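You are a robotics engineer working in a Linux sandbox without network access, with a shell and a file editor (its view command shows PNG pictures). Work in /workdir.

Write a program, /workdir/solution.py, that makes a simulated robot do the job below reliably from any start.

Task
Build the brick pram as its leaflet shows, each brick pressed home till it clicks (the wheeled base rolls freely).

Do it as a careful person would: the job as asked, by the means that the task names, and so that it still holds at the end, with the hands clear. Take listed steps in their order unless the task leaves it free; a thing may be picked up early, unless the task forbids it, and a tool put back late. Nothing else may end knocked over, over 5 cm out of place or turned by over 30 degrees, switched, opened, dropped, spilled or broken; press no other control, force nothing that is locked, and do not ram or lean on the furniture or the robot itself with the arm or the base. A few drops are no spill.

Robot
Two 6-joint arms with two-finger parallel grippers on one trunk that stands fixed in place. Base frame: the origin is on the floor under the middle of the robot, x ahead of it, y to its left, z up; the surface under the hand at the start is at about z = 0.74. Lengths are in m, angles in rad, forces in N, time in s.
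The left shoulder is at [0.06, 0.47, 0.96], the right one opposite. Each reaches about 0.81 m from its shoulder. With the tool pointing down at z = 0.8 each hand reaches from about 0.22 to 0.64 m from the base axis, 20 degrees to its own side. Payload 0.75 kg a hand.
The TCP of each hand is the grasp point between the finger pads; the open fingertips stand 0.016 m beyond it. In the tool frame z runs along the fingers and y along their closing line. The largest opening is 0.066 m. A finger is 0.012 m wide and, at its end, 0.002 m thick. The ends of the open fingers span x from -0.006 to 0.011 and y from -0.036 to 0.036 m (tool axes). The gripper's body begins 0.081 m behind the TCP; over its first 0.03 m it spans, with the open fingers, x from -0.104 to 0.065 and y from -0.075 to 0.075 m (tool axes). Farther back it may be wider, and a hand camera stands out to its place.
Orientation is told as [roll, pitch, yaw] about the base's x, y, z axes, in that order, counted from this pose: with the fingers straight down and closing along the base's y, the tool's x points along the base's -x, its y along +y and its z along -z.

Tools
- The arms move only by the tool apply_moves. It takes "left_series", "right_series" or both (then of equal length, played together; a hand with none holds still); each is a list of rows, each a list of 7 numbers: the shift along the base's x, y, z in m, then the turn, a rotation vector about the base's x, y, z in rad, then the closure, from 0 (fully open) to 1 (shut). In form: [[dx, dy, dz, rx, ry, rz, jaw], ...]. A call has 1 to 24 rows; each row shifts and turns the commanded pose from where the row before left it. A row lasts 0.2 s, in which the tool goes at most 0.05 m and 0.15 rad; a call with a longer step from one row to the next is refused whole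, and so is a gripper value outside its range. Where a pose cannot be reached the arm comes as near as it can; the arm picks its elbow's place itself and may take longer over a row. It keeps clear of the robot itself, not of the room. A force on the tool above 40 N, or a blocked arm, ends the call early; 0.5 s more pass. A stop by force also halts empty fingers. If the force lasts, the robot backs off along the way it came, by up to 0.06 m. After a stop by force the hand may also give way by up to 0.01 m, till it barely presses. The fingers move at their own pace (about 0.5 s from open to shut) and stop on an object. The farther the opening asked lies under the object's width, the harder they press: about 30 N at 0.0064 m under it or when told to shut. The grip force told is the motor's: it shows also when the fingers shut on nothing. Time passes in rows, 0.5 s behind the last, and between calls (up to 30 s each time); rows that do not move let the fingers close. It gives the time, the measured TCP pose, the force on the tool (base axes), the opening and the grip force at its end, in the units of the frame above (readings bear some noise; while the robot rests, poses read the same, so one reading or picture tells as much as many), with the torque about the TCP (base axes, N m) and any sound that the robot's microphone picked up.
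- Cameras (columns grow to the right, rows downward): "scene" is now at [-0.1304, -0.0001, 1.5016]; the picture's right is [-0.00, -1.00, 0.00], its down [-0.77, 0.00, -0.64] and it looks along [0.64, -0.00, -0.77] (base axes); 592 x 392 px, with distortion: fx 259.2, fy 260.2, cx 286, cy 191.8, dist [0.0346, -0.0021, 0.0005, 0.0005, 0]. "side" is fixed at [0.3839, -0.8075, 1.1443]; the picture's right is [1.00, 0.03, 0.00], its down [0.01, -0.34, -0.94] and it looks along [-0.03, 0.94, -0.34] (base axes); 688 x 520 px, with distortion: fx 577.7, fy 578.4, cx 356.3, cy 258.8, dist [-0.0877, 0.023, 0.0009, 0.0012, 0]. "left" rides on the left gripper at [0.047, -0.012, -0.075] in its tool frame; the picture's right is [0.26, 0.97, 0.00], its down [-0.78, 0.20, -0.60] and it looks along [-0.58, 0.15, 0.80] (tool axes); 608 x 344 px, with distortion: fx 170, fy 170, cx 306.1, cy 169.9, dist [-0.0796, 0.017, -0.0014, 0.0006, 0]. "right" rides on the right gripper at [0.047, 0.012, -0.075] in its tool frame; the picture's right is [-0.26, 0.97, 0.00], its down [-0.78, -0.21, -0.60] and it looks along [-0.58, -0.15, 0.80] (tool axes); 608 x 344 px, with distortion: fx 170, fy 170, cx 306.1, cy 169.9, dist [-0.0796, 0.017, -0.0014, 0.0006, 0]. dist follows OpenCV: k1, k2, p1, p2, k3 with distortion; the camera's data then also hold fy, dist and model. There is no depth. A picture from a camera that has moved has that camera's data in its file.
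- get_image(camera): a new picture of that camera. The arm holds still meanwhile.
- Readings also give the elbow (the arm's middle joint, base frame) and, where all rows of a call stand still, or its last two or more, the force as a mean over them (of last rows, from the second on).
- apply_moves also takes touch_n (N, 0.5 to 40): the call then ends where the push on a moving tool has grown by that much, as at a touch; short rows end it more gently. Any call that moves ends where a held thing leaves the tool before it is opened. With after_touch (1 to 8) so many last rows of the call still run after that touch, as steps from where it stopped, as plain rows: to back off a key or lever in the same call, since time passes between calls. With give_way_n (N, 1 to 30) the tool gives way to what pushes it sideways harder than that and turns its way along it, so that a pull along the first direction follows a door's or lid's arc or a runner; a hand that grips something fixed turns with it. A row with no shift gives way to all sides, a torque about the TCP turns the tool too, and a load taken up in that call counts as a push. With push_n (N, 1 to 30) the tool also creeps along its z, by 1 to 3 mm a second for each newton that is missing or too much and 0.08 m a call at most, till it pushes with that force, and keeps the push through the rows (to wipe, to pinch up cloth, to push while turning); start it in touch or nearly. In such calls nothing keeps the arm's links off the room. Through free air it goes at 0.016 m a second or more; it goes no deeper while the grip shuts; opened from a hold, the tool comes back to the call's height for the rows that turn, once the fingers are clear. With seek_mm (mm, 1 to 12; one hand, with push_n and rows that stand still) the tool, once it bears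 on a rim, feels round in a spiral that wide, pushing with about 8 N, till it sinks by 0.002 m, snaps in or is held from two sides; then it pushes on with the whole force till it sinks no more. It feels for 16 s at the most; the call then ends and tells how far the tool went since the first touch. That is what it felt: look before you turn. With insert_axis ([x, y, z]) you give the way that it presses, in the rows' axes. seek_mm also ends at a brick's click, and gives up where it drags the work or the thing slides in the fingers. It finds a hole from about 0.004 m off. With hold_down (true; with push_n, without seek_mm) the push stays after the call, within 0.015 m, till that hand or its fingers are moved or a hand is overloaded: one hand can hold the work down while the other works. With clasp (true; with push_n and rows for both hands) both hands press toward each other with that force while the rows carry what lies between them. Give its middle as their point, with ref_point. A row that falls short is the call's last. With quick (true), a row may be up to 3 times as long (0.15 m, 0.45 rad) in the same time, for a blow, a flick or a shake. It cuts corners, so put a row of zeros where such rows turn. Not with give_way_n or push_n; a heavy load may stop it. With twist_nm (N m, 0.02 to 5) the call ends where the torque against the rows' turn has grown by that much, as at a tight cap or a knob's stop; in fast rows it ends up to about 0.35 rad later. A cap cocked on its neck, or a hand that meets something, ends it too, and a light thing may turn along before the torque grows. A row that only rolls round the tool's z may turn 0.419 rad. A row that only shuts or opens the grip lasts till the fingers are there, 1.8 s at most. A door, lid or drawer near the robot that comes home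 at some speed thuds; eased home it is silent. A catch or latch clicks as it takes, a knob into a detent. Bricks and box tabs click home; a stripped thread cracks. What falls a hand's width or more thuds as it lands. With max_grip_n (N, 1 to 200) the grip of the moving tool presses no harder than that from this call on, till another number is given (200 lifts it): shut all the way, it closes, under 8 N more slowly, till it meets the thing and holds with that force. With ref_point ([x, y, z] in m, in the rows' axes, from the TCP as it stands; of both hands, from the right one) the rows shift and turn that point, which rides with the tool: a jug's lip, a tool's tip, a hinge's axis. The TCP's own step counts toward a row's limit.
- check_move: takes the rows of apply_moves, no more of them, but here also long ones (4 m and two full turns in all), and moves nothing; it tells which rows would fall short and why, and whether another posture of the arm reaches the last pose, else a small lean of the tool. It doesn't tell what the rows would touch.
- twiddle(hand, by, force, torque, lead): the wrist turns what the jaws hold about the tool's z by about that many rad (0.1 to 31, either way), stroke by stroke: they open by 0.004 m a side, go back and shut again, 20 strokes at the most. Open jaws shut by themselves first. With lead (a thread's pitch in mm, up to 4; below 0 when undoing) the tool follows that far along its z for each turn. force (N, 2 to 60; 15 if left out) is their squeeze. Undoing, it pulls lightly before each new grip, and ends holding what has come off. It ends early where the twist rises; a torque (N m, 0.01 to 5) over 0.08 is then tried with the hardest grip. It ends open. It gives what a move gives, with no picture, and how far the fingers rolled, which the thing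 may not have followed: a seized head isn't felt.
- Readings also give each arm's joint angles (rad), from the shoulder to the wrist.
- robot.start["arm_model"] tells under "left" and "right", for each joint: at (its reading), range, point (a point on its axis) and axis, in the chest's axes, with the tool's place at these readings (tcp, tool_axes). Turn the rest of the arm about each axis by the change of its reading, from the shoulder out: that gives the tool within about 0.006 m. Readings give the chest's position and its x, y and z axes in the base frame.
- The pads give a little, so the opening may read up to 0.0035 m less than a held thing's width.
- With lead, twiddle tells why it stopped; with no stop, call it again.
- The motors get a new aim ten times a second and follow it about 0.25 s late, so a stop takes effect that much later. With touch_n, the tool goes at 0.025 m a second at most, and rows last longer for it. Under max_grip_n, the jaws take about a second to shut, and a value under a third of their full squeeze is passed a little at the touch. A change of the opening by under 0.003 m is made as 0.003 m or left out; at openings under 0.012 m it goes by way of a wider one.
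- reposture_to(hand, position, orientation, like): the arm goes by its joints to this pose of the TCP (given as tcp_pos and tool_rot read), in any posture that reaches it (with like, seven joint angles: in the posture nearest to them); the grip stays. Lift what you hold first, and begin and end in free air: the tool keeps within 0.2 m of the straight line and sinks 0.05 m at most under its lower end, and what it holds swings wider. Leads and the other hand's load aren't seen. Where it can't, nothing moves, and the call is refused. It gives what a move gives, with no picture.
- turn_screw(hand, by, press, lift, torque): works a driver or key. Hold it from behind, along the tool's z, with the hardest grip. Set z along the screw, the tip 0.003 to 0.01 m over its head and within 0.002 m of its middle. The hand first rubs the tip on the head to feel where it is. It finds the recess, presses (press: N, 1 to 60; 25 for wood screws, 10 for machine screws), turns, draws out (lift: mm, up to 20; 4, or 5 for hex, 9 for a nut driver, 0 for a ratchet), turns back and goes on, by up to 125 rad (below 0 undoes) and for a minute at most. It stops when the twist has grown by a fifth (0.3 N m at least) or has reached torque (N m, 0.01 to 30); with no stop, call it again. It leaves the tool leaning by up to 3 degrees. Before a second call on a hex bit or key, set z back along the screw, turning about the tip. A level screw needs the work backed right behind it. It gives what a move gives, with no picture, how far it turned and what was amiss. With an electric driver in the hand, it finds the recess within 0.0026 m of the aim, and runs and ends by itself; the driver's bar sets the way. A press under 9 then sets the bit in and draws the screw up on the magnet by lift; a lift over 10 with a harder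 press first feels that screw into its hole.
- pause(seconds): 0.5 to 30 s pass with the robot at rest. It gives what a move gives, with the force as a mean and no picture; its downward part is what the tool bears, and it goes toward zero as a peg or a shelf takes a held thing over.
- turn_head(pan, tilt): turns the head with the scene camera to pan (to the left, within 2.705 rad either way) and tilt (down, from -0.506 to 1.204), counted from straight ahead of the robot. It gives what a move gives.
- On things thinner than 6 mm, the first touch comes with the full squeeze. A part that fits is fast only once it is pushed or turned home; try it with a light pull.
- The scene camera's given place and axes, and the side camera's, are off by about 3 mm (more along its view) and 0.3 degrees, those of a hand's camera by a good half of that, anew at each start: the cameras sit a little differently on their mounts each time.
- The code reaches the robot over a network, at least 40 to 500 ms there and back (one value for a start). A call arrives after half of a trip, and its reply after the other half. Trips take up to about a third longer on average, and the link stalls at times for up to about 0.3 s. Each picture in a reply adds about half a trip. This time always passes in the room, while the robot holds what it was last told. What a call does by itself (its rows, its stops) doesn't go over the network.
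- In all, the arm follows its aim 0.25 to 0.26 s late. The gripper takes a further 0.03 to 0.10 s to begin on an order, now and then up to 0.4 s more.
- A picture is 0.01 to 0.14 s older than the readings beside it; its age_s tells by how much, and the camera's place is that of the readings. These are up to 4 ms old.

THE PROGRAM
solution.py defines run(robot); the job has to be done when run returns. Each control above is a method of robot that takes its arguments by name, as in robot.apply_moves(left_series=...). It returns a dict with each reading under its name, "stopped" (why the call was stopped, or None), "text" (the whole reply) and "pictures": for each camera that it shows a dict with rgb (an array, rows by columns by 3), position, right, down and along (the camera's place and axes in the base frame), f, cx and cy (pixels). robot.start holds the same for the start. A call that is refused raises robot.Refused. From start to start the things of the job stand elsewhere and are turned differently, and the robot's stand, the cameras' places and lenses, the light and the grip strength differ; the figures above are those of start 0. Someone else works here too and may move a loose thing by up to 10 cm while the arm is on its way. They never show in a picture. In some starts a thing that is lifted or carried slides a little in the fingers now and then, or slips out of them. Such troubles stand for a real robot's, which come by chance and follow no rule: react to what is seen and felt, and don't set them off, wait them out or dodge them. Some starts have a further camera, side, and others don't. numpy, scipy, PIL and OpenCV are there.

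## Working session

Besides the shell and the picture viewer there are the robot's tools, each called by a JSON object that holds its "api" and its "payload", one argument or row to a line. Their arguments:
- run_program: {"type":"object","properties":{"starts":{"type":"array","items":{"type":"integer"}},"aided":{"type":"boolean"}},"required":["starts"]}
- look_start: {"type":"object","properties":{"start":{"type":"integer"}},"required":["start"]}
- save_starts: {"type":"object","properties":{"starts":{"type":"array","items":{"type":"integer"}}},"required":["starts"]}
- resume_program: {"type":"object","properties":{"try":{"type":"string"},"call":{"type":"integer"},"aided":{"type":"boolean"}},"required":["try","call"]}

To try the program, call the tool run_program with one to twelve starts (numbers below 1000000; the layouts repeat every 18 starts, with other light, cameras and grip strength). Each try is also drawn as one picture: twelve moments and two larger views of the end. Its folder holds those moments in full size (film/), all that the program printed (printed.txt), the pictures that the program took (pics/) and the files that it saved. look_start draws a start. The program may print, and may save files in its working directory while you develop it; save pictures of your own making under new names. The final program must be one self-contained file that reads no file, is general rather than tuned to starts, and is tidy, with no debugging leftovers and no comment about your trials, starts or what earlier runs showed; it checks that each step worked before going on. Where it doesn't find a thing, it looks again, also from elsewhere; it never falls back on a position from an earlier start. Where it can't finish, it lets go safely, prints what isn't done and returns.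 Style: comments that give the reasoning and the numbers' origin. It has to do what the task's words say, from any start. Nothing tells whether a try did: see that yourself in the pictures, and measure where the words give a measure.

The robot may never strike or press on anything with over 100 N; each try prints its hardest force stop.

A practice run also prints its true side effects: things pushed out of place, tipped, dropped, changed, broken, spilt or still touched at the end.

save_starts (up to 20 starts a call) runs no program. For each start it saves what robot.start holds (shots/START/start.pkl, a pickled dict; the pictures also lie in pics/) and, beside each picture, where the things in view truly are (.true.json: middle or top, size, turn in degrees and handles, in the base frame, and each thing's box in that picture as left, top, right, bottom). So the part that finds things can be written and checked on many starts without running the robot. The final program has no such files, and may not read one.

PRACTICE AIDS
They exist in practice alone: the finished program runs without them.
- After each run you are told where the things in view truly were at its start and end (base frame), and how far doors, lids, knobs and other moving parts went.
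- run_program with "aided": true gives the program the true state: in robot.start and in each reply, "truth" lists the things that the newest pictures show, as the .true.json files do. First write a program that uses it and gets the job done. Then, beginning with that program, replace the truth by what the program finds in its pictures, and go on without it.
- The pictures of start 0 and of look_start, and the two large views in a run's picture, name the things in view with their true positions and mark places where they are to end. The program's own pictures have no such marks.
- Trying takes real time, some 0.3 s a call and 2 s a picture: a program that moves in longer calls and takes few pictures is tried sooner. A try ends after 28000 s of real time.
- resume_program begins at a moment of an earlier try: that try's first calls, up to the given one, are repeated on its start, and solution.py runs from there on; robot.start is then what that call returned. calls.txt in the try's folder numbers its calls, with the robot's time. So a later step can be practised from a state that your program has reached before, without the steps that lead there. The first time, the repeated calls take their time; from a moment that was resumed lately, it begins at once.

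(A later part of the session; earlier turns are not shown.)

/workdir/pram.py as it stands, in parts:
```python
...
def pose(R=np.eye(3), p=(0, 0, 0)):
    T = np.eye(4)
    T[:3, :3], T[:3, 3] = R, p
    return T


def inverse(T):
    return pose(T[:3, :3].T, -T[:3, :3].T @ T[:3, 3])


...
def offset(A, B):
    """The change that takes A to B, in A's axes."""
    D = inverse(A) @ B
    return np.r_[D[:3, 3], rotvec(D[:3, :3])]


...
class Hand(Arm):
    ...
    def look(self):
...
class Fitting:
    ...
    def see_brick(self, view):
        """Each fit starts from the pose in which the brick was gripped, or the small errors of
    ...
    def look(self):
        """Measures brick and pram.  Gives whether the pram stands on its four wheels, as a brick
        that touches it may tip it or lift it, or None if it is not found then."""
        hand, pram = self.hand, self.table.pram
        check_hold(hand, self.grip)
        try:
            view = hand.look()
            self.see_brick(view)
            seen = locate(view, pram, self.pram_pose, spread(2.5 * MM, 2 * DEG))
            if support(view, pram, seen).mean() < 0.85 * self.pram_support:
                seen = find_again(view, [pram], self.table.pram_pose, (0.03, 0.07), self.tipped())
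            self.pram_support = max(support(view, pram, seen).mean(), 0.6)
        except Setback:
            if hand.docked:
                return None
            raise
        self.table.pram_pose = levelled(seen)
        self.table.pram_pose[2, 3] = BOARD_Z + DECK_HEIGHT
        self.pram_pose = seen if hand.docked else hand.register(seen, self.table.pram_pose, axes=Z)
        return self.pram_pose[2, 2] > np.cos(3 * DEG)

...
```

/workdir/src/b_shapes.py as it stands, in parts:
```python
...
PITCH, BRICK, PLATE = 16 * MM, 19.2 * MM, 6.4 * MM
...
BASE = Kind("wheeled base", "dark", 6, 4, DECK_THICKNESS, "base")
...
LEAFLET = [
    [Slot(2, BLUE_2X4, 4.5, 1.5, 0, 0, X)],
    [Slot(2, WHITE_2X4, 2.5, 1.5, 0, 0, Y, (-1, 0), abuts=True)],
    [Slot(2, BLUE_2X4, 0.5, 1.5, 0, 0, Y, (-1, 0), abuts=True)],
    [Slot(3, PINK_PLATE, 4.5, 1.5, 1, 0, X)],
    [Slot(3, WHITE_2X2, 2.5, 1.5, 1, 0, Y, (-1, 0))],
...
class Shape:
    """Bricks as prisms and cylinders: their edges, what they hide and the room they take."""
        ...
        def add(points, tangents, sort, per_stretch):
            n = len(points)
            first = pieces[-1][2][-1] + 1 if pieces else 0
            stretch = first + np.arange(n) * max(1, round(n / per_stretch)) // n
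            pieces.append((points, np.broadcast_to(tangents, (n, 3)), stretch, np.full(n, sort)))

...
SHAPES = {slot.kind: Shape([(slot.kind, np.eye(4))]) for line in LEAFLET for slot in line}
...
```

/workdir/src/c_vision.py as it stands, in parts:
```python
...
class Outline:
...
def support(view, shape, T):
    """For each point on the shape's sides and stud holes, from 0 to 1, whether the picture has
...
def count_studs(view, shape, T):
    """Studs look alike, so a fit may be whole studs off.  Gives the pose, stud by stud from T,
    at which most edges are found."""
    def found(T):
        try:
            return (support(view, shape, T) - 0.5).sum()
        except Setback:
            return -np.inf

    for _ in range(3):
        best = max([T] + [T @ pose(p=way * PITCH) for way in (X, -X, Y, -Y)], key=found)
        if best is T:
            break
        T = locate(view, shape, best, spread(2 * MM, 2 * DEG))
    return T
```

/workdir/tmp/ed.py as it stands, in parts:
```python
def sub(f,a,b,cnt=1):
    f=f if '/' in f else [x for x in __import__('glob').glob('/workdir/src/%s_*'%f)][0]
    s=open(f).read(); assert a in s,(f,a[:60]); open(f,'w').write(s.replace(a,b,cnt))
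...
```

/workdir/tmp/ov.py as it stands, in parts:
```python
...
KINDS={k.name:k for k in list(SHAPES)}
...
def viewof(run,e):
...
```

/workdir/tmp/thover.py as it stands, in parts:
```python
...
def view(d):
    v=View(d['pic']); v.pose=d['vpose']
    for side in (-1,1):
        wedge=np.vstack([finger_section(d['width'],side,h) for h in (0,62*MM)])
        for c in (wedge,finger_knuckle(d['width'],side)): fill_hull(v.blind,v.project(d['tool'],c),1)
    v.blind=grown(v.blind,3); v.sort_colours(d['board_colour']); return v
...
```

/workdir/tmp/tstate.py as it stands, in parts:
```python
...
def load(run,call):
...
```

```bash
cd /workdir; cat src/e_arm.py src/d_survey.py
```

```text
# ---------------------------------------------------------------------------------------------
# The arms.  Each joint is a spring with friction: it stays put while its aim is within a band
# round it, and trails the aim by the band's edge when it moves.  So the program thinks in joint
# angles, adds the edge for each joint's direction, and moves as few joints as it can.  Even so
# each move ends half a millimetre off, by chance, and fine steps have to be repeated.
# ---------------------------------------------------------------------------------------------

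JOINTS = [0, 1, 3, 4, 5, 6]     # the readings list a third joint, which these arms don't have
WAIST, SHOULDER, ELBOW = range(3)       # the shoulder's angle rises as the hand goes down
# Measured on the arms, for waist, shoulder, elbow, forearm, wrist and roll: aim less angle while
# the angle rises and while it falls, what each metre of reach adds to that at the shoulder, the
# scatter of a small step, and the stiffness in N m / rad.
TRAIL = np.array([[3.1, 10, 0.5, 3.1, 4.8, 4.0], [-3.0, -14, -14.3, -3.0, -4.3, -3.1]]) * 1e-3
SAG = np.outer([-27.9, -65.5], np.eye(6)[SHOULDER]) * 1e-3
SCATTER = np.array([1, 2.2, 3, 2, 2.3, 2.2]) * 1e-3
STIFFNESS = np.array([250, 255, 250, 110, 110, 110])
WRIST_TO_TCP = 0.2
JOINT_SETS = np.array(list(itertools.product((False, True), repeat=6))[1:])


class Kinematics:
    def __init__(self, start, side):
        model, chest = start["arm_model"][side], np.array(start["chest position"])
        self.zero, self.limits, self.points, axes = (
            np.array(model[key])[JOINTS] for key in ("at", "range", "point", "axis"))
        self.points += chest
        self.axes = axes / np.linalg.norm(axes, axis=1)[:, None]
        u, _, v = np.linalg.svd(np.array(model["tool_axes"]).T)
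        self.tool = pose(u @ v, model["tcp"] + chest)

    def forward(self, angles):
        """The tool's pose and its Jacobian."""
        T, axes, points = np.eye(4), [], []
        for axis, point, angle in zip(self.axes, self.points, angles - self.zero):
            axes.append(T[:3, :3] @ axis)
            points.append(apply(T, point))
            R = turn(axis * angle)
            T = T @ pose(R, point - R @ point)
        T = T @ self.tool
        return T, np.vstack([np.cross(axes, T[:3, 3] - points).T, np.transpose(axes)])

    def wrist(self, T):
        """From the shoulder to the wrist, with the tool at T."""
        return T[:3, 3] - WRIST_TO_TCP * T[:3, 2] - self.points[SHOULDER]

    def solve(self, T, near=None):
        """The joint angles for the tool at T, or None."""
        if near is None:
            (x, y, _), (x0, y0, _) = self.wrist(T), self.wrist(self.tool)
            waist = self.zero[0] + self.axes[0, 2] * (np.arctan2(y, x) - np.arctan2(y0, x0))
            near = np.array([waist, 0.2, 1.3, 0, 1.3, 0])   # elbow up, hand down
            here, jacobian = self.forward(near)
            near[5] = rotvec(T[:3, :3] @ here[:3, :3].T) @ jacobian[3:, 5]
        angles = near.copy()
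        for _ in range(40):
            here, jacobian = self.forward(angles)
            miss = np.r_[T[:3, 3] - here[:3, 3], rotvec(T[:3, :3] @ here[:3, :3].T)]
            if np.abs(miss).max() < 1e-6:
                angles[5] = (angles[5] + np.pi) % (2 * np.pi) - np.pi
                inside = (angles > self.limits[:, 0] + 0.06) & (angles < self.limits[:, 1] - 0.06)
                return angles if inside.all() else None
            step = np.linalg.solve(jacobian.T @ jacobian + 1e-6 * np.eye(6), jacobian.T @ miss)
            angles += step * min(1, 0.3 / np.abs(step).max())
        return None


class Arm:
    """An arm's motion.  Its poses are the survey's: the readings, corrected by lean and bias."""

    def __init__(self, robot, side):
        self.robot, self.side = robot, side
        self.kinematics = Kinematics(robot.start, side)
        self.lean, self.bias = np.eye(3), np.zeros(3)
        self.learnt = np.zeros((2, 6))      # what the bands' edges have turned out to differ by
        self.closure, self.parked = 0.0, False
        self.clicks = self.pops = 0         # bricks heard going home and coming loose
        self.idle = [1.0]                   # the shoulder's effort in its last free descents
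        self._take(robot.start)
        self.aim = self.angles.copy()

    def _take(self, reply):
        """The TCP's place is told finely and the angles coarsely, so both are merged."""
        def reading(name):
            return np.array(reply[f"{self.side}_{name}"])

        angles = reading("joint angles")[JOINTS]
        T, jacobian = self.kinematics.forward(angles)
        R = Rotation.from_euler("xyz", reading("tool_rot")).as_matrix() @ TOOL_DOWN
        miss = np.r_[reading("tcp_pos") - T[:3, 3], rotvec(R @ T[:3, :3].T)]
        weighted = jacobian.T * spread(15, 1) ** 2
        self.angles = angles + np.linalg.solve(weighted @ jacobian + np.eye(6), weighted @ miss)
        self.read_pose, self.jacobian = self.kinematics.forward(self.angles)
        self.width, self.force = float(reading("width")), np.linalg.norm(reading("ft_force"))
        # The shoulder motor's torque, as a force at the tool.  It is free of the other joints'
        # friction, which spoils the force that is told.
        self.effort = np.r_[reading("ft_force"), reading("moment")] @ self.jacobian[:, SHOULDER] \
            / self.jacobian[2, SHOULDER]

    def call(self, name, **arguments):
        try:
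            reply = getattr(self.robot, name)(**arguments)
        except self.robot.Refused as refusal:
            raise Setback(f"the robot refused: {refusal}") from None
        self.clicks += "click" in str(reply.get("heard"))
        self.pops += "pop" in str(reply.get("heard"))
        return reply

    @property
    def tool(self):
        return pose(self.lean @ self.read_pose[:3, :3], self.read_pose[:3, 3] + self.bias)

    def as_read(self, T):
        return pose(self.lean.T @ T[:3, :3], T[:3, 3] - self.bias)

    def stretch(self, T):
        return np.linalg.norm(self.kinematics.wrist(self.as_read(T)))

    def solve(self, T, near=None):
        angles = self.kinematics.solve(self.as_read(T), near)
        if angles is None:
            raise Setback(f"the {self.side} arm does not reach there")
        return angles

    def band(self, angles):
        """The bands' edges.  The reach is that of the gripper's middle, 0.1 m behind the TCP."""
        T, jacobian = self.kinematics.forward(angles)
        motion = jacobian[:3, SHOULDER] - 0.1 * np.cross(jacobian[3:, SHOULDER], T[:3, 2])
        return TRAIL - SAG * motion[2]

    def send(self, aims, pace=0.04, rest=0):
        """Takes the commanded pose through the joint aims, by pace a row at most.  Gives why the
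        robot stopped it, or None."""
        rows, T = [], self.kinematics.forward(self.aim)[0]
        for aim in aims:
            goal = self.kinematics.forward(aim)[0]
            shift, rotation = goal[:3, 3] - T[:3, 3], rotvec(goal[:3, :3] @ T[:3, :3].T)
            count = int(max(np.linalg.norm(shift) / pace, np.linalg.norm(rotation) / 0.14)) + 1
            rows += [[*(np.r_[shift, rotation] / count).tolist(), self.closure]] * count
            T = goal
        rows += [[0] * 6 + [self.closure]] * rest
        self.aim, self.parked = aims[-1].copy(), False
        for first in range(0, len(rows), 24):
            reply = self.call("apply_moves", **{f"{self.side}_series": rows[first:first + 24]})
            self._take(reply)
            if reply["stopped"]:
                self.aim = self.angles.copy()   # a stop puts the command where the tool is
                return reply["stopped"]
            if "out of reach" in reply["text"]:
                self.aim = self.slack_aim()     # the command was cut short, somewhere near here
                raise Setback(f"the {self.side} arm could not follow")
        return None

    def move(self, aims, pace):
        stopped = self.send(aims, pace)
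        if stopped:
            raise Setback(f"the {self.side} arm was stopped: {stopped}")

    def follow(self, path, pace=0.04):
        """Takes the joints through the angles of the path.  One that need not move gets its aim
        in the middle of its band, where it does not creep."""
        aims, angles = [], self.angles
        for goal in path:
            edges = self.band(goal) + self.learnt
            aims.append(goal + np.select([goal > angles, goal < angles], edges, edges.mean(0)))
            angles, descent = goal, (goal - angles)[SHOULDER]
        self.move(aims, pace)
        if descent > 0.008:
            self.idle = self.idle[-2:] + [self.effort]

    def step(self, change):
        """A small step of the joints.  A share of what it falls short by goes into the bands'
        edges, both the one that was used and the other, as friction and sag differ from start to
        start and from posture to posture."""
        goal = self.angles + change
        self.follow([goal], pace=0.012)
        shares = np.array([[0.2, 0.1], [0.1, 0.2]])[:, (change < 0).astype(int)] * (change != 0)
        self.learnt += shares * np.clip(goal - self.angles, -0.008, 0.008)
        self.learnt = np.clip(self.learnt, -0.012, 0.012)

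    def urge(self, joint, amount):
        """Moves one joint's aim on, slowly, whether or not the joint can follow."""
        self.move([self.aim + amount * np.eye(6)[joint]], pace=0.001)

    def travel(self, *goals, pace=0.04):
        """Goes straight from goal to goal.  The hand turns on the way as the joints would turn
        it, so the roll never runs into its stop."""
        path, angles = [], self.angles
        for goal in goals:
            end = self.solve(goal)
            here, there = (self.kinematics.forward(a)[0][:3, 3] for a in (angles, end))
            count = int(max(np.linalg.norm(there - here) / 0.04,
                            np.abs(end - angles).max() / 0.25)) + 1
            for t in np.arange(1, count) / count:
                between = angles + t * (end - angles)
                T = pose(self.kinematics.forward(between)[0][:3, :3], here + t * (there - here))
                straight = self.kinematics.solve(T, between)
                path.append(between if straight is None else straight)
            path.append(end)
            angles = end
        self.follow(path, pace)

    def rise(self, height):
        """Goes straight up, or as nearly so as the arm's length allows."""
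        inward = -unit(self.kinematics.wrist(self.read_pose) * (1, 1, 0))
        for share in (0, 0.1, 0.3, 0.6):
            goal = moved(self.tool, (Z + share * inward) * height)
            if self.stretch(goal) < 0.597:
                break
        self.travel(goal, pace=0.02)

    def open_to(self, opening):
        self.closure = float(np.clip(1 - opening / FULL_OPENING, 0, 1))
        self.send([self.aim], rest=3)

    def edges(self):
        return self.band(self.angles) + self.learnt

    def bear(self, load):
        """Urges the shoulder down till its motor feels a touch, 2.5 N being three times its
        noise, and then on to that load.  A load is reckoned from the shoulder's spring; light
        ones truly press about twice as hard.  The touch also shows where the band's edge is."""
        per_load = -self.jacobian[2, SHOULDER] / STIFFNESS[SHOULDER]
        for _ in range(14):
            height = self.read_pose[2, 3]
            self.urge(SHOULDER, 0.002)
            felt = self.effort - np.median(self.idle)
            if felt > 2.5 and height - self.read_pose[2, 3] < 0.4 * MM:
                borne = felt / 3
                self.learnt[0, SHOULDER] += (self.aim - self.angles - self.edges()[0])[SHOULDER] \
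                    - borne * per_load
                if load > borne + 0.3:
                    self.urge(SHOULDER, (load - borne) * per_load)
                return

    def slack_aim(self, shoulder_edge=None):
        """The aim that leaves the joints at ease, with the shoulder's at an edge of its band if
        it is about to move."""
        aim = self.angles + self.edges().mean(0)
        if shoulder_edge is not None:
            aim[SHOULDER] = (self.angles + self.edges()[shoulder_edge])[SHOULDER]
        return aim

    def push(self, start, force, pace=0.003):
        """Presses down along the line through the read pose start.  Each joint's aim is moved by
        just what the force bends it, so that the tool does not wander sideways."""
        miss = np.r_[(start[:3, 3] - self.read_pose[:3, 3]) * (1, 1, 0),
                     rotvec(start[:3, :3] @ self.read_pose[:3, :3].T)]
        aim = self.slack_aim(0) + np.linalg.solve(self.jacobian, miss) \
            - self.jacobian[2] * force / STIFFNESS
        return self.send([aim], pace, rest=3)       # a click is heard only during a call

    def ease(self):
        """Stops pressing, without moving or pulling."""
        self.send([self.slack_aim()], pace=0.012)

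    def park(self):
        """Straight ahead of its shoulder and high up, the arm hides nothing from the scene
        camera.  reposture_to also sets the command outright, so small errors don't add up."""
        goal = pose(TOOL_DOWN, self.kinematics.points[SHOULDER] + (0.3, 0, 0.1))
        angles = self.kinematics.solve(goal)
        if self.tool[2, 3] < CLEAR_Z:
            self.rise(CLEAR_Z - self.tool[2, 3])
        self.travel(pose(self.lean @ goal[:3, :3], goal[:3, 3] + self.bias))
        self._take(self.call("reposture_to", hand=self.side, position=goal[:3, 3].tolist(),
                             orientation=[0, 0, 0], like=np.insert(angles, 2, 0).tolist()))
        self.aim, self.parked, self.learnt = angles, True, self.learnt / 2


# ---------------------------------------------------------------------------------------------
# The table as the scene camera sees it
# ---------------------------------------------------------------------------------------------

TABLE_Z = 0.74                  # as the task gives it
BOARD_Z = TABLE_Z + 9 * MM      # the board on which the set is laid out
# The part of the table that the arms reach, beyond the robot's own platform (x from, x to, y).
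REACH_NEAR, REACH_FAR, REACH_WIDE = 0.19, 0.74, 0.70
PLATFORM_Z = 0.85
CLEAR_Z = BOARD_Z + 0.16        # with its TCP this high a hand passes over the finished pram


def meets_platform(points):
    return ((points[:, 0] < REACH_NEAR) & (points[:, 2] < PLATFORM_Z)).any()


class Item:
    """A loose brick.  inspected: a hand camera has seen which one it is and how it lies.
    riding: it lies on the pram."""

    def __init__(self, kind, T, inspected=False, riding=False):
        self.kind, self.pose, self.inspected, self.riding = kind, T, inspected, riding
        self.shape = SHAPES[kind]

    def middle(self):
        return apply(self.pose, Z * self.kind.height / 2)

    def upright(self):
        return self.pose[2, 2] > 0.9


class Table:
    def __init__(self):
        self.board = None               # its corners (x, y)
        self.built = []                 # the slots that are filled
        self.pram = pram_shape([])
        self.pram_pose = None
        self.items = []
        self.doubtful = None            # a slot whose brick may have been left on the pram
        self.rider = None               # that brick's pose on the pram, if it lies there loose
        self.phantoms = []              # items that a hand camera did not find

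    def inside_board(self, point):
        """The point's distance from the board's edge; below 0 beside the board."""
        return cv2.pointPolygonTest(self.board, (float(point[0]), float(point[1])), True)

    def level(self, point):
        return BOARD_Z if self.inside_board(point) > 0 else TABLE_Z

    def wheel_margin(self):
        return min(self.inside_board(apply(self.pram_pose, WHEEL_AT * (i, j, 1)))
                   for i in (-1, 1) for j in (-1.2, 1.2))

    def is_clear(self, grip, T, ignore=None, margin=3 * MM):
        """Whether the open gripper gets down to a thing at T without touching anything else."""
        points = apply(T @ grip.tool, gripper_points(grip.opening))
        points = np.vstack([points + Z * height for height in (0, 12 * MM)])
        if points[:, 2].min() < TABLE_Z or meets_platform(points):
            return False
        things = [(item.shape, item.pose) for item in self.items if item is not ignore]
        if ignore is not self.pram:
            things.append((self.pram, self.pram_pose))
        for shape, at in things:
            near = points[(np.linalg.norm(points - at[:3, 3], axis=1) < 0.11)
                          & (points[:, 2] < apply(at, shape.corners())[:, 2].max() + 0.01)]
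            if len(near) and shape.distance(apply(inverse(at), near)).min() < margin:
                return False
        return True

    def is_free(self, shape, T, ignore, margin):
        """Whether the shape can stand at T, on the board and apart from everything else."""
        corners = apply(T, shape.corners())
        outline = cv2.convexHull(np.float32(corners[:, :2]))[:, 0]
        if min(self.inside_board(corner) for corner in outline) < 12 * MM:
            return False
        others = [apply(item.pose, item.shape.corners())
                  for item in self.items if item is not ignore]
        if ignore is not self.pram:
            others.append(apply(self.pram_pose, self.pram.corners()))
        for other in others:
            theirs = cv2.convexHull(np.float32(other[:, :2]))[:, 0]
            for polygon, points in ((outline, theirs), (theirs, outline)):
                if any(cv2.pointPolygonTest(polygon, point.tolist(), True) > -margin
                       for point in points):
                    return False
        return True

    def missing(self):
        return [slot for line in LEAFLET for slot in line if slot not in self.built]

    def fill(self, slot):
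        print(f"Fitted the {slot}.")
        self.built.append(slot)
        self.pram = pram_shape(self.built)
        self.doubtful, self.phantoms = None, []

    def doubt_last(self):
        """Has the brick that was fitted last looked at again."""
        self.doubtful = self.built.pop() if self.built else None
        self.pram = pram_shape(self.built)

    def pram_shapes(self):
        """What the pram may look like."""
        return [self.pram] + ([pram_shape(self.built + [self.doubtful])] if self.doubtful else [])

    def survey(self, view):
        self._limit(view, REACH_FAR)
        colour = view.board_colour()
        if colour is None:
            raise Setback("the board is not in view")
        view.sort_colours(colour)
        self._find_board(view)
        self._limit(view, self.board[:, 0].max() + 0.02)    # the leaflet lies behind the board
        top = np.vstack([self._patch(view, "table", 0.15), self._patch(view, "board")])
        view.blind[:] = 1
        fill_hull(view.blind, top, 0)
        self._find_pram(view)
        taken = grown(view.silhouette(self.pram, self.pram_pose), 1) + grown(view.blind, 1)
        view.blind[:] = 0
        for phantom in self.phantoms:
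            view.colours[phantom.kind.colour] *= 1 - view.silhouette(phantom.shape, phantom.pose)
        known, self.items = self.items, []
        for colour in ("blue", "red", "pink", "yellow", "white", "dark"):
            if colour == "dark":    # as are the pram's shadow and the blurred border of blue
                shadow = pram_shape([]), moved(self.pram_pose, Z * (DECK_THICKNESS - DECK_HEIGHT))
                blue = [(it.shape, it.pose) for it in self.items if it.kind.colour == "blue"]
                taken += sum(grown(view.silhouette(*thing), 2) for thing in [shadow] + blue)
            view.colours[colour] *= taken == 0
            self._find_bricks(view, colour, known)

    def search(self, view):
        """Adds the bricks of the next one's colour that a hand camera sees near the board."""
        colour, known, self.items = self.missing()[0].kind.colour, self.items, []
        view.blind = np.maximum(view.blind, grown(view.silhouette(self.pram, self.pram_pose), 8))
        view.colours[colour] *= 1 - view.blind
        self._find_bricks(view, colour, known)
        found = [item for item in self.items if self.inside_board(item.middle()) > -0.1]
        self.items = found + [old for old in known if old.kind.colour != colour or all(
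            np.linalg.norm(old.middle() - item.middle()) > 0.025 for item in found)]

    @staticmethod
    def _limit(view, far):
        corners = [(x, y * REACH_WIDE, TABLE_Z) for x in (REACH_NEAR, far) for y in (-1, 0, 1)]
        view.blind[:] = 1
        fill_hull(view.blind, view.project(np.eye(4), np.array(corners)), 0)

    @staticmethod
    def _patch(view, colour, share=1):
        """The border of a colour's largest patch, and of those with this share of its size."""
        mask = np.uint8(view.colours[colour] * (1 - view.blind) > 0.5)
        mask = cv2.morphologyEx(mask, cv2.MORPH_OPEN, np.ones((3, 3), np.uint8))
        _, labels = cv2.connectedComponents(grown(mask, 2))
        sizes = np.bincount(labels[mask > 0], minlength=1)
        if sizes.max() < 1000:
            raise Setback(f"the {colour} is not in view")
        large = np.isin(labels, np.flatnonzero(sizes >= share * sizes.max()))
        return cv2.convexHull(cv2.findNonZero(mask * large))[:, 0]

    def _find_board(self, view):
        border = self._patch(view, "board")
        points = np.float32([view.on_level(pixel, BOARD_Z)[:2] for pixel in border])
        self.board = cv2.boxPoints(cv2.minAreaRect(points))

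    def _find_pram(self, view):
        if self.pram_pose is None:
            self.pram_pose = pose(p=(*self.board.mean(0), BOARD_Z + DECK_HEIGHT))
        # The bare base looks the same from both ends; its end next to the robot gets the hood.
        widest, sightings = 180 if len(self.built) > 3 else 80, []
        for shape in self.pram_shapes():
            sighting = Sighting(self.pram_pose, 0, 0)
            for yaws, radius in (([0], 0.3), (range(-widest, widest + 1, 10), 0.03),
                                 (range(-6, 7, 2), 0.01)):
                sighting = spot(view, shape, sighting.pose, np.array(yaws) * DEG, radius)
            sightings.append(sighting)
        best = max(sightings, key=lambda sighting: sighting.score)
        if best.fill < (0 if self.doubtful else 0.3):
            raise Setback("the pram is not in view")
        self.pram_pose = best.pose

    def _patch_fits(self, view, pixel, kinds):
        """How well each kind of brick explains the patch round a pixel."""
        fits = {}
        for kind in dict.fromkeys(kinds):
            point = view.on_level(pixel, BOARD_Z + BRICK / 2)
            point = view.on_level(pixel, self.level(point) + kind.height / 2)
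            sighting = Sighting(pose(p=point - Z * kind.height / 2), 0, 0)
            span = 360 // len(symmetries(kind))
            for yaws, radius in ((range(0, span, 15), 0.02), (range(-9, 10, 3), 0.004)):
                sighting = spot(view, SHAPES[kind], sighting.pose, np.array(yaws) * DEG, radius)
            fits[kind] = sighting
        return fits

    def _find_bricks(self, view, colour, known):
        """Peels a colour's patches off the picture, the largest first, and then deals the
        missing bricks out to them so that they fit best on the whole."""
        kinds = [slot.kind for slot in self.missing() if slot.kind.colour == colour]
        places = []
        for _ in range(len(kinds) + 6 if kinds else 0):
            patches = np.uint8(cv2.blur(view.colours[colour], (3, 3)) > 0.4)
            count, labels, stats, _ = cv2.connectedComponentsWithStats(patches)
            if count < 2:
                break
            patch = labels == 1 + stats[1:, cv2.CC_STAT_AREA].argmax()
            fits = self._patch_fits(view, np.argwhere(patch).mean(0)[::-1], kinds)
            kind = max(fits, key=lambda kind: fits[kind].score)
            covered = grown(view.silhouette(SHAPES[kind], fits[kind].pose), 2)
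            if fits[kind].fill > -0.3 and covered[patch].any():
                places.append(fits)
            else:
                covered = grown(np.float32(patch), 1)
            view.colours[colour] *= 1 - covered
        choices = [[Item(kind, fits[kind].pose) for kind in kinds] for fits in places]
        scores = np.array([[fits[kind].score for kind in kinds] for fits in places])
        # What a hand camera saw from close by holds as long as the brick stays in its place.
        for old, i, j in itertools.product(known, range(len(places)), range(len(kinds))):
            if (old.inspected and old.kind == kinds[j]
                    and np.linalg.norm((old.middle() - choices[i][j].middle())[:2]) < 9 * MM):
                choices[i][j], scores[i, j] = old, 1000
        if places:
            pairs = zip(*linear_sum_assignment(scores, maximize=True))
            self.items += [choices[i][j] for i, j in pairs]
```

```bash
cd /workdir; cat tmp/ed.py; cat tmp/tid.py; cat tmp/trev3.py; cat tmp/tstate.py; cat tmp/dev.py | head -150
```

```text
def sub(f,a,b,cnt=1):
    f=f if '/' in f else [x for x in __import__('glob').glob('/workdir/src/%s_*'%f)][0]
    s=open(f).read(); assert a in s,(f,a[:60]); open(f,'w').write(s.replace(a,b,cnt))
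def between(f,a,b,new):
    f=f if '/' in f else [x for x in __import__('glob').glob('/workdir/src/%s_*'%f)][0]
    s=open(f).read(); i=s.index(a); j=s.index(b,i+1) if b else len(s); open(f,'w').write(s[:i]+new+s[j:])
"""cache of first looks at loose bricks -> tmp/ids.pkl ; evaluate identify on them"""
import sys,re,os; sys.path.insert(0,'/workdir/tmp')
from ov import *
ALL=[s for l in LEAFLET for s in l]
def build():
    out=[]
    for run in sorted(glob.glob('runs/038_start*')+glob.glob('runs/04[1-9]_start*')+glob.glob('runs/036_start*')):
        LOG=pickle.load(open(run+'/log.pkl','rb'))[0]; by={}
        for k,e in LOG:
            if k=='loc' and e['key'] not in('fingers','pram') and not e['screens'] and abs(e['sigma'][0]-0.006)<1e-6: by.setdefault(e['call'],[]).append(e)
        for c,es in by.items():
            if len(es)<2 or es[0]['width']<0.06: continue
            g=es[-1]; 
            if len(es)==9 and abs(np.linalg.norm(es[0]['guess'][:3,3]-es[8]['guess'][:3,3])-0.0339)<1e-3: g=es[4]
            out.append((run,c,g))
    pickle.dump(out,open('tmp/ids.pkl','wb'))
def cases(pat):
    for run,c,g in pickle.load(open('tmp/ids.pkl','rb')):
        if not re.search(pat,g['key']): continue
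        v=viewof(run,g); col=v.board_colour()
        if col is None: continue
        v.sort_colours(col); kind=KINDS[g['key']]
        built=[s for s in ALL if any(n==s.kind.name and np.allclose(P,s.pose) for n,P in g['built'])]
        item=Item(kind,g['guess']); level=BOARD_Z if item.middle()[2]-kind.height/2>0.745 else TABLE_Z
        yield run,c,v,item,[s.kind for s in ALL if s not in built and s.kind.colour==kind.colour],level,g['sigma'][3]
def show(v,item,fit):
    if not fit: return 'None'
    k,T,_=fit; return '%s up%4.1f d%3.0f s%.2f'%(k.name[-5:],T[2,2],np.linalg.norm((apply(T,Z*k.height/2)-item.middle())[:2])*1e3,support(v,SHAPES[k],T).mean())
if __name__=='__main__':
    if sys.argv[1]=='build': build()
    else:
        o=[run[5:8]+run[14:]+' %d '%c+show(v,item,identify(v,item,kinds,level,slant)) for run,c,v,item,kinds,level,slant in cases(sys.argv[1])]
        for i in range(0,len(o),3): print(' | '.join(x.ljust(40) for x in o[i:i+3]))
import sys; sys.path.insert(0,'/workdir/tmp')
src=open('/workdir/tmp/trev2.py').read()
exec(src[:src.index('for run,call')].replace("return 'None' if b is None else","return 'None' if b is None else fill(v,P@slot.pose@b,slot.kind)+"))
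def fill(v,T,kind):
    m=v.silhouette(SHAPES[kind],T)*(1-v.blind)
    return 'f%.2f/%.2f s%.2f '%((v.colours[kind.colour]*m).sum()/max(m.sum(),1),spot(v,SHAPES[kind],T,[0],MM).fill,support(v,SHAPES[kind],T).mean())
for run,call,v,P,built,slot,res in cases(sys.argv[1]):
    nxt=[s for s in ALL if s not in built+[slot]][:1]
    print('POS',slot.kind.name[:12].replace(' ','_'),run[5:8]+run[-2:],call,fb(v,P,built,slot),flush=True)
    for s in nxt: print('NEG',s.kind.name[:12].replace(' ','_'),run[5:8]+run[-2:],call,fb(v,P,built+[slot],s),flush=True)
"""load(run,call) -> table,hands,planner as they were after that survey"""
import sys; sys.path.insert(0,'/workdir/tmp')
from tplan import *
from ov import loadpic
def load(run,call):
    S=pickle.load(open(f'{run}/state_{call}.pkl','rb')); s=int(run.split('start')[1])%18
    r=R(); r.start=pickle.load(open(f'shots/{s}/start.pkl','rb')); H=[Hand(r,h) for h in('left','right')]
    t=Table()
    for i,j in S['built']: t.fill(LEAFLET[i][j])
    for i,j in S['doubt']: t.doubtful=LEAFLET[i][j]
    t.pram_pose=S['pram_pose']
    for h,d in zip(H,S['hands']): h.__dict__.update(d)
    t.survey(View(loadpic(run,call,'scene')))
    return t,H,Planner(t,H)
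"""dev wrapper: logging around pram.py"""
import sys,pickle,time,traceback,builtins
sys.path.insert(0,'/workdir'); sys.path.insert(0,'/workdir/tmp')
import numpy as np, pram
from pram import *
np.set_printoptions(precision=2,suppress=True,linewidth=220)
LOG=[]; TR=None; CNT=dict(move=0,pic=0,calls=0); STATE={}
def tr(*a): builtins.print(*a,file=TR,flush=True)
def f6(d): return ' '.join('%6.2f'%x for x in np.r_[d[:3]*1e3,d[3:]/DEG])
class Rob:
    def __init__(s,r): s.r=r; s.start=r.start; s.Refused=r.Refused
    def __getattr__(s,n):
        f=getattr(s.r,n)
        def g(**k):
            r=f(**k); CNT['calls']+=1
            if n=='get_image':
                if r.get('heard') or r['text']!='taken': tr('     !!PIC',CNT['calls'],r['text'][:100])
                CNT['pic']+=1; STATE['pic']=r['pictures'][k['camera']]; STATE['truth']=r.get('truth'); STATE['cam']=k['camera']
            else:
                CNT['move']+=1
                ex=[l for l in r['text'].split('\n') if l.strip() and not l.startswith(('left_','right_','chest','head','clock','stops so far','left joints','right joints'))]
                if ex: tr('     !!',CNT['calls'],n,ex)
            STATE['clock']=r.get('clock',STATE.get('clock'))
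            return r
        return g
def wrap(cls,name,pre=None,post=None):
    f=getattr(cls,name)
    def g(*a,**k):
        if pre: pre(*a,**k)
        r=f(*a,**k)
        if post: post(r,*a,**k)
        return r
    setattr(cls,name,g)
def keyof(shape):
    for k,v in SHAPES.items():
        if v is shape: return k.name
    return 'pram' if shape.patches else 'fingers'
_loc=pram.locate
def locate(view,shape,guess,sigma,*a,**k):
    T=_loc(view,shape,guess,sigma,*a,**k)
    STATE['sup_'+('pram' if keyof(shape)=='pram' else 'brick')]=sup=support(view,shape,T).mean() if shape.patches else 0
    LOG.append(('loc',dict(sup=sup,call=CNT['calls'],cam=STATE['cam'],key=keyof(shape),built=[(x.kind.name,x.pose) for x in STATE['B'].table.built],guess=guess,sigma=sigma,T=T,vpose=view.pose,screens=[(keyof(a),b,c) for a,b,c in view.screens],width=STATE.get('w'),tool=STATE.get('tool'))))
    return T
pram.locate=locate
def prelook(h): STATE['w']=h.width; STATE['tool']=h.tool
def postlook(v,h): LOG.append(('look',dict(call=CNT['calls'],side=h.side,angles=h.angles,aim=h.aim,read=h.read_pose,lean=h.lean,bias=h.bias,mount=h.mount,width=h.width,truth=STATE['truth'])))
wrap(Hand,'look',prelook,postlook)
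wrap(Hand,'register',post=lambda r,h,seen,exp,level=True,axes=0:LOG.append(('reg',dict(call=CNT['calls'],side=h.side,angles=h.angles,aim=h.aim,read=h.read_pose,lean=h.lean,bias=h.bias,level=level,T=r,phase=STATE.get('phase')))))
wrap(Hand,'_calibrate',post=lambda r,h,v:tr('   mount',h.side,f6(h.mount_errors[-1])))
def ptrim(h,miss,resp,tol): STATE['q']=h.angles
_step=Arm.step
def step(h,c):
    q=h.angles; _step(h,c); LOG.append(('step',dict(call=CNT['calls'],side=h.side,want=c,got=h.angles-q,learnt=h.learnt.copy(),J=h.jacobian))); tr('       step',' '.join('%5.1f/%5.1f'%(a*1e3,b*1e3) if a else '     .     ' for a,b in zip(c,h.angles-q)))
Arm.step=step
wrap(Hand,'sink',pre=lambda h,g,c,d,sw=0:tr('       sink %.1f swing %.1f'%(d*1e3,sw*1e3)))
wrap(Arm,'push',post=lambda r,h,s,f,*a,**k:tr('       push',f,'read %.1f'%h.force,'drift %.1f %.1f %.1f'%tuple((h.read_pose[:3,3]-s[:3,3])*1e3)))
wrap(Arm,'urge',post=lambda r,h,j,a:tr('       urge',j,'%.1f'%(a*1e3)))
def psight(r,p,height,again=True):
    if again: tr('    %d pick'%CNT['calls'],f6(offset(p.goal(),p.hand.tool@p.tips)),' lean %.1f %.1f'%tuple(rotvec(p.hand.lean)[:2]/DEG),'sup %.2f'%STATE['sup_pram' if keyof(p.shape)=='pram' else 'sup_brick'])
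wrap(Approach,'sight',post=psight)
wrap(Approach,'come_near',post=lambda r,p:tr('    %d near'%CNT['calls'],'entry %.1f'%(p.grip.entry*1e3),'level',p.level,' lean',rotvec(p.hand.lean)/DEG,'bias',p.hand.bias*1e3))
def truthline():
    T=STATE['truth'] or []; b=[t for t in T if 'base' in t['name']]
    return ' T '+' '.join('%d/%d'%(round(t['foot_top_z'][0]*1e3),t['tilt']) for t in T if 'base' in t['name'] or ('yellow' in t['name'] or 'black' in t['name']) and t['centre'][2]>0.81) if any('yellow' in t['name'] and t['centre'][2]>0.81 for t in T) else ''
def plook(r,f,*a,**k): LOG.append(('gap',dict(call=CNT['calls'],slot=(f.slot.kind.name,f.slot.pose),square=f.square,gap=f.gap(),clicks=f.hand.clicks,load=f.hand.effort,side=f.hand.side))); tr('    %d gap '%CNT['calls'],f6(f.gap()),'load %4.1f'%f.hand.effort,' held',f6(offset(inverse(f.grip.tool),f.hand.held)),' tip %.1f %.1f'%tuple(rotvec(f.pram_pose[:3,:3])[:2]/DEG),truthline(),'sup %.2f %.2f'%(STATE['sup_brick'],STATE['sup_pram']))
wrap(Fitting,'look',post=plook); wrap(Fitting,'come_near',post=plook)
for _n in ('line_up','slide','lift','press'): wrap(Fitting,_n,post=lambda r,f,*a,_n=_n,**k:tr('   ',_n,'->',r))
wrap(Fitting,'touch',post=lambda r,f:r or tr('    touch -> False'))
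wrap(Review,'find_brick',post=lambda r,f:tr('   %d find_brick'%CNT['calls'],None if r is None else f6(offset(np.eye(4),r))))
wrap(Fitting,'run',pre=lambda f:STATE.update(phase='fit')); wrap(Pickup,'run',pre=lambda f:STATE.update(phase='pick'))
def pplan(B,plan):
    T=plan.goal@plan.grip.tool
    tr('== call %d real %.0fs: %s %s -> %s tilt %d camside %s stretch %d'%(CNT['calls'],time.time()-STATE['t0'],plan.hand.side,getattr(plan.item,'kind',BASE).name,plan.slot and plan.slot.pose[:3,3]*1e3,round(plan.grip.tilt/DEG),T[:2,0].round(1),plan.hand.stretch(T)*1e3))
wrap(Builder,'carry_out',pre=pplan)
def psurvey(r,B):
    t=B.table; pickle.dump((LOG,),open('log.pkl','wb'))
    pickle.dump(dict(v=2,built=[[(i,j) for i,l in enumerate(LEAFLET) for j,x in enumerate(l) if x is b][0] for b in t.built],pram_pose=t.pram_pose,doubt=[(i,j) for i,l in enumerate(LEAFLET) for j,x in enumerate(l) if x is t.doubtful],hands=[{k:getattr(h,k) for k in('lean','bias','aim','mount','mount_errors','learnt','closure','board_colour')} for h in B.hands]),open('state_%d.pkl'%CNT['calls'],'wb'))
    if STATE['truth']:
        import tsurvey; tr('  survey',CNT['calls'],tsurvey.check(t,STATE['truth']))
    else: tr('  survey',CNT['calls'],len(t.items),'/',len(t.missing()),t.pram_pose[:2,3]*1e3)
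wrap(Builder,'survey',post=psurvey)
def run(robot,stop_after=99,max_setbacks=None,resume=None,tilts=None,doubt=None):
    global TR
    TR=open('trace.txt','w'); STATE['t0']=time.time(); STATE['truth']=None
    if max_setbacks: pram.MOST_PLANS=max_setbacks
    def pr(*a):
        tr('>>',*a)
        if not str(a[0]).startswith('Fitted'): builtins.print(CNT['calls'],*a)
    pram.print=pr
    B=STATE['B']=Builder(Rob(robot))
    if tilts:
        rnd=np.random.default_rng(int(abs(robot.start['left_tcp_pos'][0])*1e4))
        def retilt(p):
            t=list(pram.TILTS); x=rnd.choice(tilts)*DEG; t.sort(key=lambda a:abs(a-x)); pram.TILTS[:]=t
        wrap(Planner,'next_plan',pre=retilt)
    if resume=='auto':
        import glob; resume=None; c=robot.start.get('clock',0); best=0.8
        for f in glob.glob('/workdir/runs/*/state_*.pkl') if c>1 else []:
            n=int(f.split('_')[-1][:-4]); R=f.rsplit('/',1)[0]
            try: l=[l for l in open(R+'/calls.txt') if l.split()[0]==str(n)][0]
            except Exception: continue
            if abs(float(l.split()[1])-c)<best: best=abs(float(l.split()[1])-c); resume=f
        builtins.print('resume',resume and resume[13:])
    if resume:
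        S=pickle.load(open(resume,'rb')); CNT['calls']=int(resume.split('_')[-1][:-4])
        old=lambda i,j:(i,j) if S.get('v') else {(0,0):(1,0),(1,0):(2,0),(1,1):(0,0)}.get((i,j),(i+1,j))
        S['built']=[old(*x) for x in S['built']]; S['doubt']=[old(*x) for x in S.get('doubt',[])]
        for i,j in S['built']: B.table.fill(LEAFLET[i][j])
        B.table.pram_pose=S['pram_pose']
        for i,j in doubt or S.get('doubt',[]): B.table.doubtful=LEAFLET[i][j]
        for h,d in zip(B.hands,S['hands']): h.__dict__.update(d)
    class Done(Exception): pass
    def chk(b):
        if len(b.table.built)>=stop_after: raise Done
    wrap(Builder,'survey',pre=chk)
    try: B.run()
    except Done: pass
    except Exception: tr(traceback.format_exc()); builtins.print(traceback.format_exc()[-250:])
    finally:
        pickle.dump((LOG,),open('log.pkl','wb')); builtins.print('built',len(B.table.built),CNT,'%.0fs'%(time.time()-STATE['t0']))

def hover(robot):
    """hover over every item and keep what inspect would get"""
    global TR
    TR=open('trace.txt','w'); STATE['t0']=time.time(); STATE['truth']=None
    B=STATE['B']=Builder(Rob(robot)); B.robot.turn_head(pan=0.0,tilt=0.98); B.survey(); out=[]; truth0=STATE['truth']; scene=STATE['pic']
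    t=B.table; rnd=np.random.default_rng(int(abs(robot.start['left_tcp_pos'][0])*1e4))
    for item in list(t.items):
        slots=[s for s in t.missing() if s.kind==item.kind]
        keep=t.pram_pose; plan=None
        P=[Plan(B.planner._cost(h,item.kind,g._replace(tool=same@g.tool),item.pose,item.pose),h,item,g._replace(tool=same@g.tool),item.pose,slots[0]) for h in B.hands for g in slot_grips(slots[0]) for same in symmetries(item.kind)]
        P=[p._replace(cost=p.cost+rnd.random()*0.12) for p in P if p.cost is not None]
        plan=B.planner._first_sound(P)
        if plan is None: builtins.print('no plan',item.kind.name); continue
        pk=Pickup(t,plan); h=plan.hand
        near=pk.goal(pk.grip.entry+0.03)@inverse(pk.tips)
        try:
            if not h.parked: h.rise(0.04)
            h.travel(moved(near,Z*0.03),near); v=h.look()
        except Setback as e: builtins.print(e); continue
        out.append(dict(pic=STATE['pic'],vpose=v.pose,tool=h.tool,width=h.width,board_colour=h.board_colour,kind=item.kind.name,pose=item.pose,board=t.board,level=pk.level,truth=STATE['truth'],truth0=truth0,tilt=plan.grip.tilt,side=h.side))
    pickle.dump((scene,out),open('hover.pkl','wb'))
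```

```bash
cd /workdir; cat > tmp/e9.py <<'EOF'
import sys; sys.path.insert(0,'/workdir/tmp')
from ed import *
sub('h','''        view = hand.look()
        hand.held = inverse(hand.tool) @ count_studs(view, self.shape, self.see_brick(view))
        self.gripped = hand.held
''','''        view = hand.look()
        seen, view.screens = self.see_brick(view), []
        counted = count_studs(view, self.shape, seen)
        if counted is not seen:
            self.gripped = hand.held = inverse(hand.tool) @ counted
''')
sub('c','''        best = max([T] + [T @ pose(p=way * PITCH) for way in (X, -X, Y, -Y)], key=found)
        if best is T:
            break
''','''        best = max((T @ pose(p=way * PITCH) for way in (X, -X, Y, -Y)), key=found)
        if found(best) <= max(found(T), 0):
            break
''')
EOF
python3 tmp/e9.py; sh build.sh; cat tmp/ov.py | head -40; cat build.sh mkdev.sh
cat > tmp/tcount.py <<'EOF'
"""run count_studs on every logged locate result of some runs; list those that shift"""
import sys,re; sys.path.insert(0,'/workdir/tmp')
from ov import *
ALL=[s for l in LEAFLET for s in l]
n={}
for run in sorted(glob.glob(sys.argv[1])):
    LOG=pickle.load(open(run+'/log.pkl','rb'))[0]; seen=set(); first=True; lastkey=None
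    for i,(k,e) in enumerate(LOG):
        if k!='loc' or e['key']=='fingers': continue
        held=e['key']!='pram' and abs(e['sigma'][0]-0.0015)<1e-6
        big=e['key']=='pram' and abs(e['sigma'][0]-0.006)<1e-6
        if held:
            if lastkey=='held': continue
            lastkey='held'
        elif e['key']!='pram': lastkey='other'
        if not(held or big) or (e['call'],e['key']) in seen or e['sup']<0.4 and big: continue
        seen.add((e['call'],e['key']))
        v=viewof(run,e)
        shape=SHAPES[KINDS[e['key']]] if held else Shape([(BASE,np.eye(4))]+[(KINDS[a],P) for a,P in e['built']])
        if held: v.screens=[]
        T=count_studs(v,shape,e['T']); n[held]=n.get(held,0)+1
        if T is not e['T']: print(run[5:],e['call'],e['key'],(offset(e['T'],T)[:3]*1e3).round(1),'sup %.2f -> %.2f'%(support(v,shape,e['T']).mean(),support(v,shape,T).mean()),flush=True)
print(n)
EOF
time python3 tmp/tcount.py 'runs/042_start*'
```

```text
"""overlay of logged locate results: ov.py RUN call [call...]"""
import sys,pickle,json,glob,cv2,numpy as np
sys.path.insert(0,'/workdir')
from pram import *
import pram
KINDS={k.name:k for k in list(SHAPES)}
def loadpic(run,call,cam):
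    # pics are numbered by call (+offset)
    m=PICS(run)
    f=m[call]
    d=json.load(open(f[:-4]+'.json')) if glob.glob(f[:-4]+'.json') else json.load(open(run+'/pics/000_%s.json'%cam))
    d['rgb']=cv2.imread(f)[...,::-1].copy()
    return d
_P={}
def PICS(run):
    if run not in _P:
        F=[f for f in sorted(glob.glob(run+'/pics/*.png'),key=lambda f:int(f.split('/')[-1].split('_')[0])) if '/000_' not in f]
        C=[int(l.split()[0]) for l in open(run+'/calls.txt') if 'get_image' in l]
        _P[run]=dict(zip(C[len(C)-len(F):],F))
    return _P[run]
def shapeof(e):
    if e['key']=='pram': return Shape([(BASE,np.eye(4))]+[(KINDS[n],p) for n,p in e['built']])
    if e['key']=='fingers': return finger_outline(e['width'])
    return SHAPES[KINDS[e['key']]]
def viewof(run,e):
    v=View(loadpic(run,e['call'],e['cam'])); v.pose=e['vpose']
    if e['key']!='fingers':
        for side in (-1,1):
            wedge=np.vstack([finger_section(e['width'],side,h) for h in (0,62*MM)])
            for c in (wedge,finger_knuckle(e['width'],side)): fill_hull(v.blind,v.project(e['tool'],c),1)
        v.blind=grown(v.blind,3)
    v.screens=[(shapeof(dict(e,key=k)),b,c) for k,b,c in e['screens']]
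    return v
def draw(run,es,S=4,box=None):
    v=viewof(run,es[0]); im=cv2.resize(v.image[...,::-1].astype(np.uint8),None,fx=S,fy=S,interpolation=cv2.INTER_CUBIC); P=[]
    for e,col in zip(es,[(0,255,0),(0,0,255),(255,0,255),(0,255,255)]*9):
        if e['key']=='fingers': continue
        v=viewof(run,e); o=Outline(v,shapeof(e),e['T']); P.append(o.pixels)
        for p in o.pixels: cv2.circle(im,tuple(np.rint((p+0.5)*S-0.5).astype(int)),1,col,-1)
    P=np.vstack(P); c=(P.min(0)+P.max(0))/2; w,h=box or (240,200)
cd /workdir; cat src/[a-z]_*.py | python -c "import sys; print(sys.stdin.read().rstrip())" > pram.py
# solution.py = pram.py + logging, self-contained
cd /workdir; sh build.sh
python3 - "$@" <<'P'
import re,sys
d=open('tmp/dev.py').read()
d=d[:d.index('def hover(')]
d=d.replace("sys.path.insert(0,'/workdir'); sys.path.insert(0,'/workdir/tmp')\n","").replace("import numpy as np, pram\nfrom pram import *\n","class _G:\n    def __getattr__(s,n): return globals()[n]\n    def __setattr__(s,n,v): globals()[n]=v\npram=_G()\n")
d=d.replace("def run(robot,","def devrun(robot,").replace("import tsurvey;","sys.path.insert(0,'/workdir/tmp'); import tsurvey;")
args=sys.argv[1] if len(sys.argv)>1 else "max_setbacks=12"
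open('solution.py','w').write(open('pram.py').read()+"\n\n"+d+"\ndef run(robot): devrun(robot,%s)\n"%args)
P
042_start19 677 pram [15.4  0.2  0.8] sup 0.41 -> 0.89
042_start23 44 blue 2x4 [ -0.2 -15.9  -0.2] sup 0.56 -> 1.00
042_start23 50 blue 2x4 [ -0.  -15.2  -0.4] sup 0.52 -> 0.93
{False: 238, np.True_: 134}
real	0m34.351s
user	1m5.032s
sys	0m0.391s
```

```bash
cd /workdir; python3 tmp/tid.py build; time python3 tmp/tid.py '.' > tmp/tid_new.txt; wc -l tmp/tid_new.txt; tr '|' '\n' < tmp/tid_new.txt | awk '{$1=$1};1' | awk '/None/ || / up-/ || /up 0/ || /d ?[1-9][0-9] / || /s0\.[0-5]/' | head -60
```

```text
134 tmp/tid_new.txt
03611 96 e 2x4 up 1.0 d 11 s0.98
03613 505 e 2x4 up 1.0 d 13 s1.00
03616 48 e 2x4 up 1.0 d 12 s1.00
03616 1197 round up 1.0 d 10 s0.91
0362 43 e 2x4 up 1.0 d 18 s0.98
0362 825 e 2x2 up 1.0 d 11 s1.00
0362 1365 round up 1.0 d 20 s0.87
0367 322 e 2x4 up 1.0 d 10 s1.00
0367 1739 round up 0.0 d 15 s0.89
0367 1748 round up 0.0 d 18 s0.79
0367 1776 round up 1.0 d 16 s0.74
0369 42 e 2x4 up 1.0 d 11 s0.99
0369 142 e 2x4 up 1.0 d 10 s0.99
03820 32 e 2x4 up 1.0 d 15 s0.99
03820 160 e 2x4 up 1.0 d 15 s0.98
03820 241 plate up 1.0 d 13 s1.00
03820 504 None
03820 506 None
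03820 515 d 2x4 up 1.0 d 13 s0.99
03820 689 round up 1.0 d 11 s0.87
03820 780 w 1x4 up 1.0 d 17 s0.69
03822 83 e 2x4 up 1.0 d 11 s1.00
03822 513 d 2x4 up 1.0 d 10 s1.00
03822 559 slope up 1.0 d 35 s0.95
03822 570 slope up 1.0 d 31 s0.95
03822 793 w 1x4 up-0.0 d 7 s0.73
03825 181 e 2x4 up 1.0 d 15 s1.00
03825 265 plate up 1.0 d 19 s0.95
03825 375 e 1x4 up 1.0 d 10 s0.77
03825 449 e 1x4 up 1.0 d 13 s1.00
03825 636 round up 1.0 d 20 s0.60
03825 638 round up 1.0 d 18 s0.87
03825 678 round up 1.0 d 23 s0.58
03825 688 round up 1.0 d 11 s0.78
03825 711 round up-0.0 d 6 s0.70
03825 721 round up 0.0 d 15 s0.78
03825 747 round up 1.0 d 11 s0.74
03829 34 e 2x4 up 1.0 d 10 s1.00
03829 320 e 1x4 up 1.0 d 47 s0.95
03829 322 e 1x4 up 1.0 d 48 s0.95
03829 332 e 1x4 up 1.0 d 12 s0.93
03829 835 round up 1.0 d 11 s0.94
03831 85 e 2x4 up 1.0 d 10 s1.00
03831 483 e 2x4 up-1.0 d 3 s0.80
03831 492 e 2x4 up-1.0 d 3 s0.84
03831 511 e 2x4 up-1.0 d 2 s0.90
04136 512 d 2x4 up 1.0 d 10 s0.97
04139 295 e 2x2 up 1.0 d 10 s1.00
04139 897 w 1x4 up 1.0 d 10 s0.89
04140 777 w 1x4 up 1.0 d 13 s0.95
04140 915 plate up 1.0 d 13 s0.99
04143 78 e 2x4 up 1.0 d 12 s1.00
04143 242 plate up 1.0 d 15 s1.00
04143 820 None
04143 822 None
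04143 831 round up 0.0 d 12 s0.95
04143 841 round up 0.0 d 6 s0.92
04143 864 round up 0.0 d 9 s0.83
04143 874 round up 0.0 d 15 s0.81
04143 900 round up 1.0 d 11 s0.78
real	4m37.748s
user	6m17.374s
sys	0m0.458s
```

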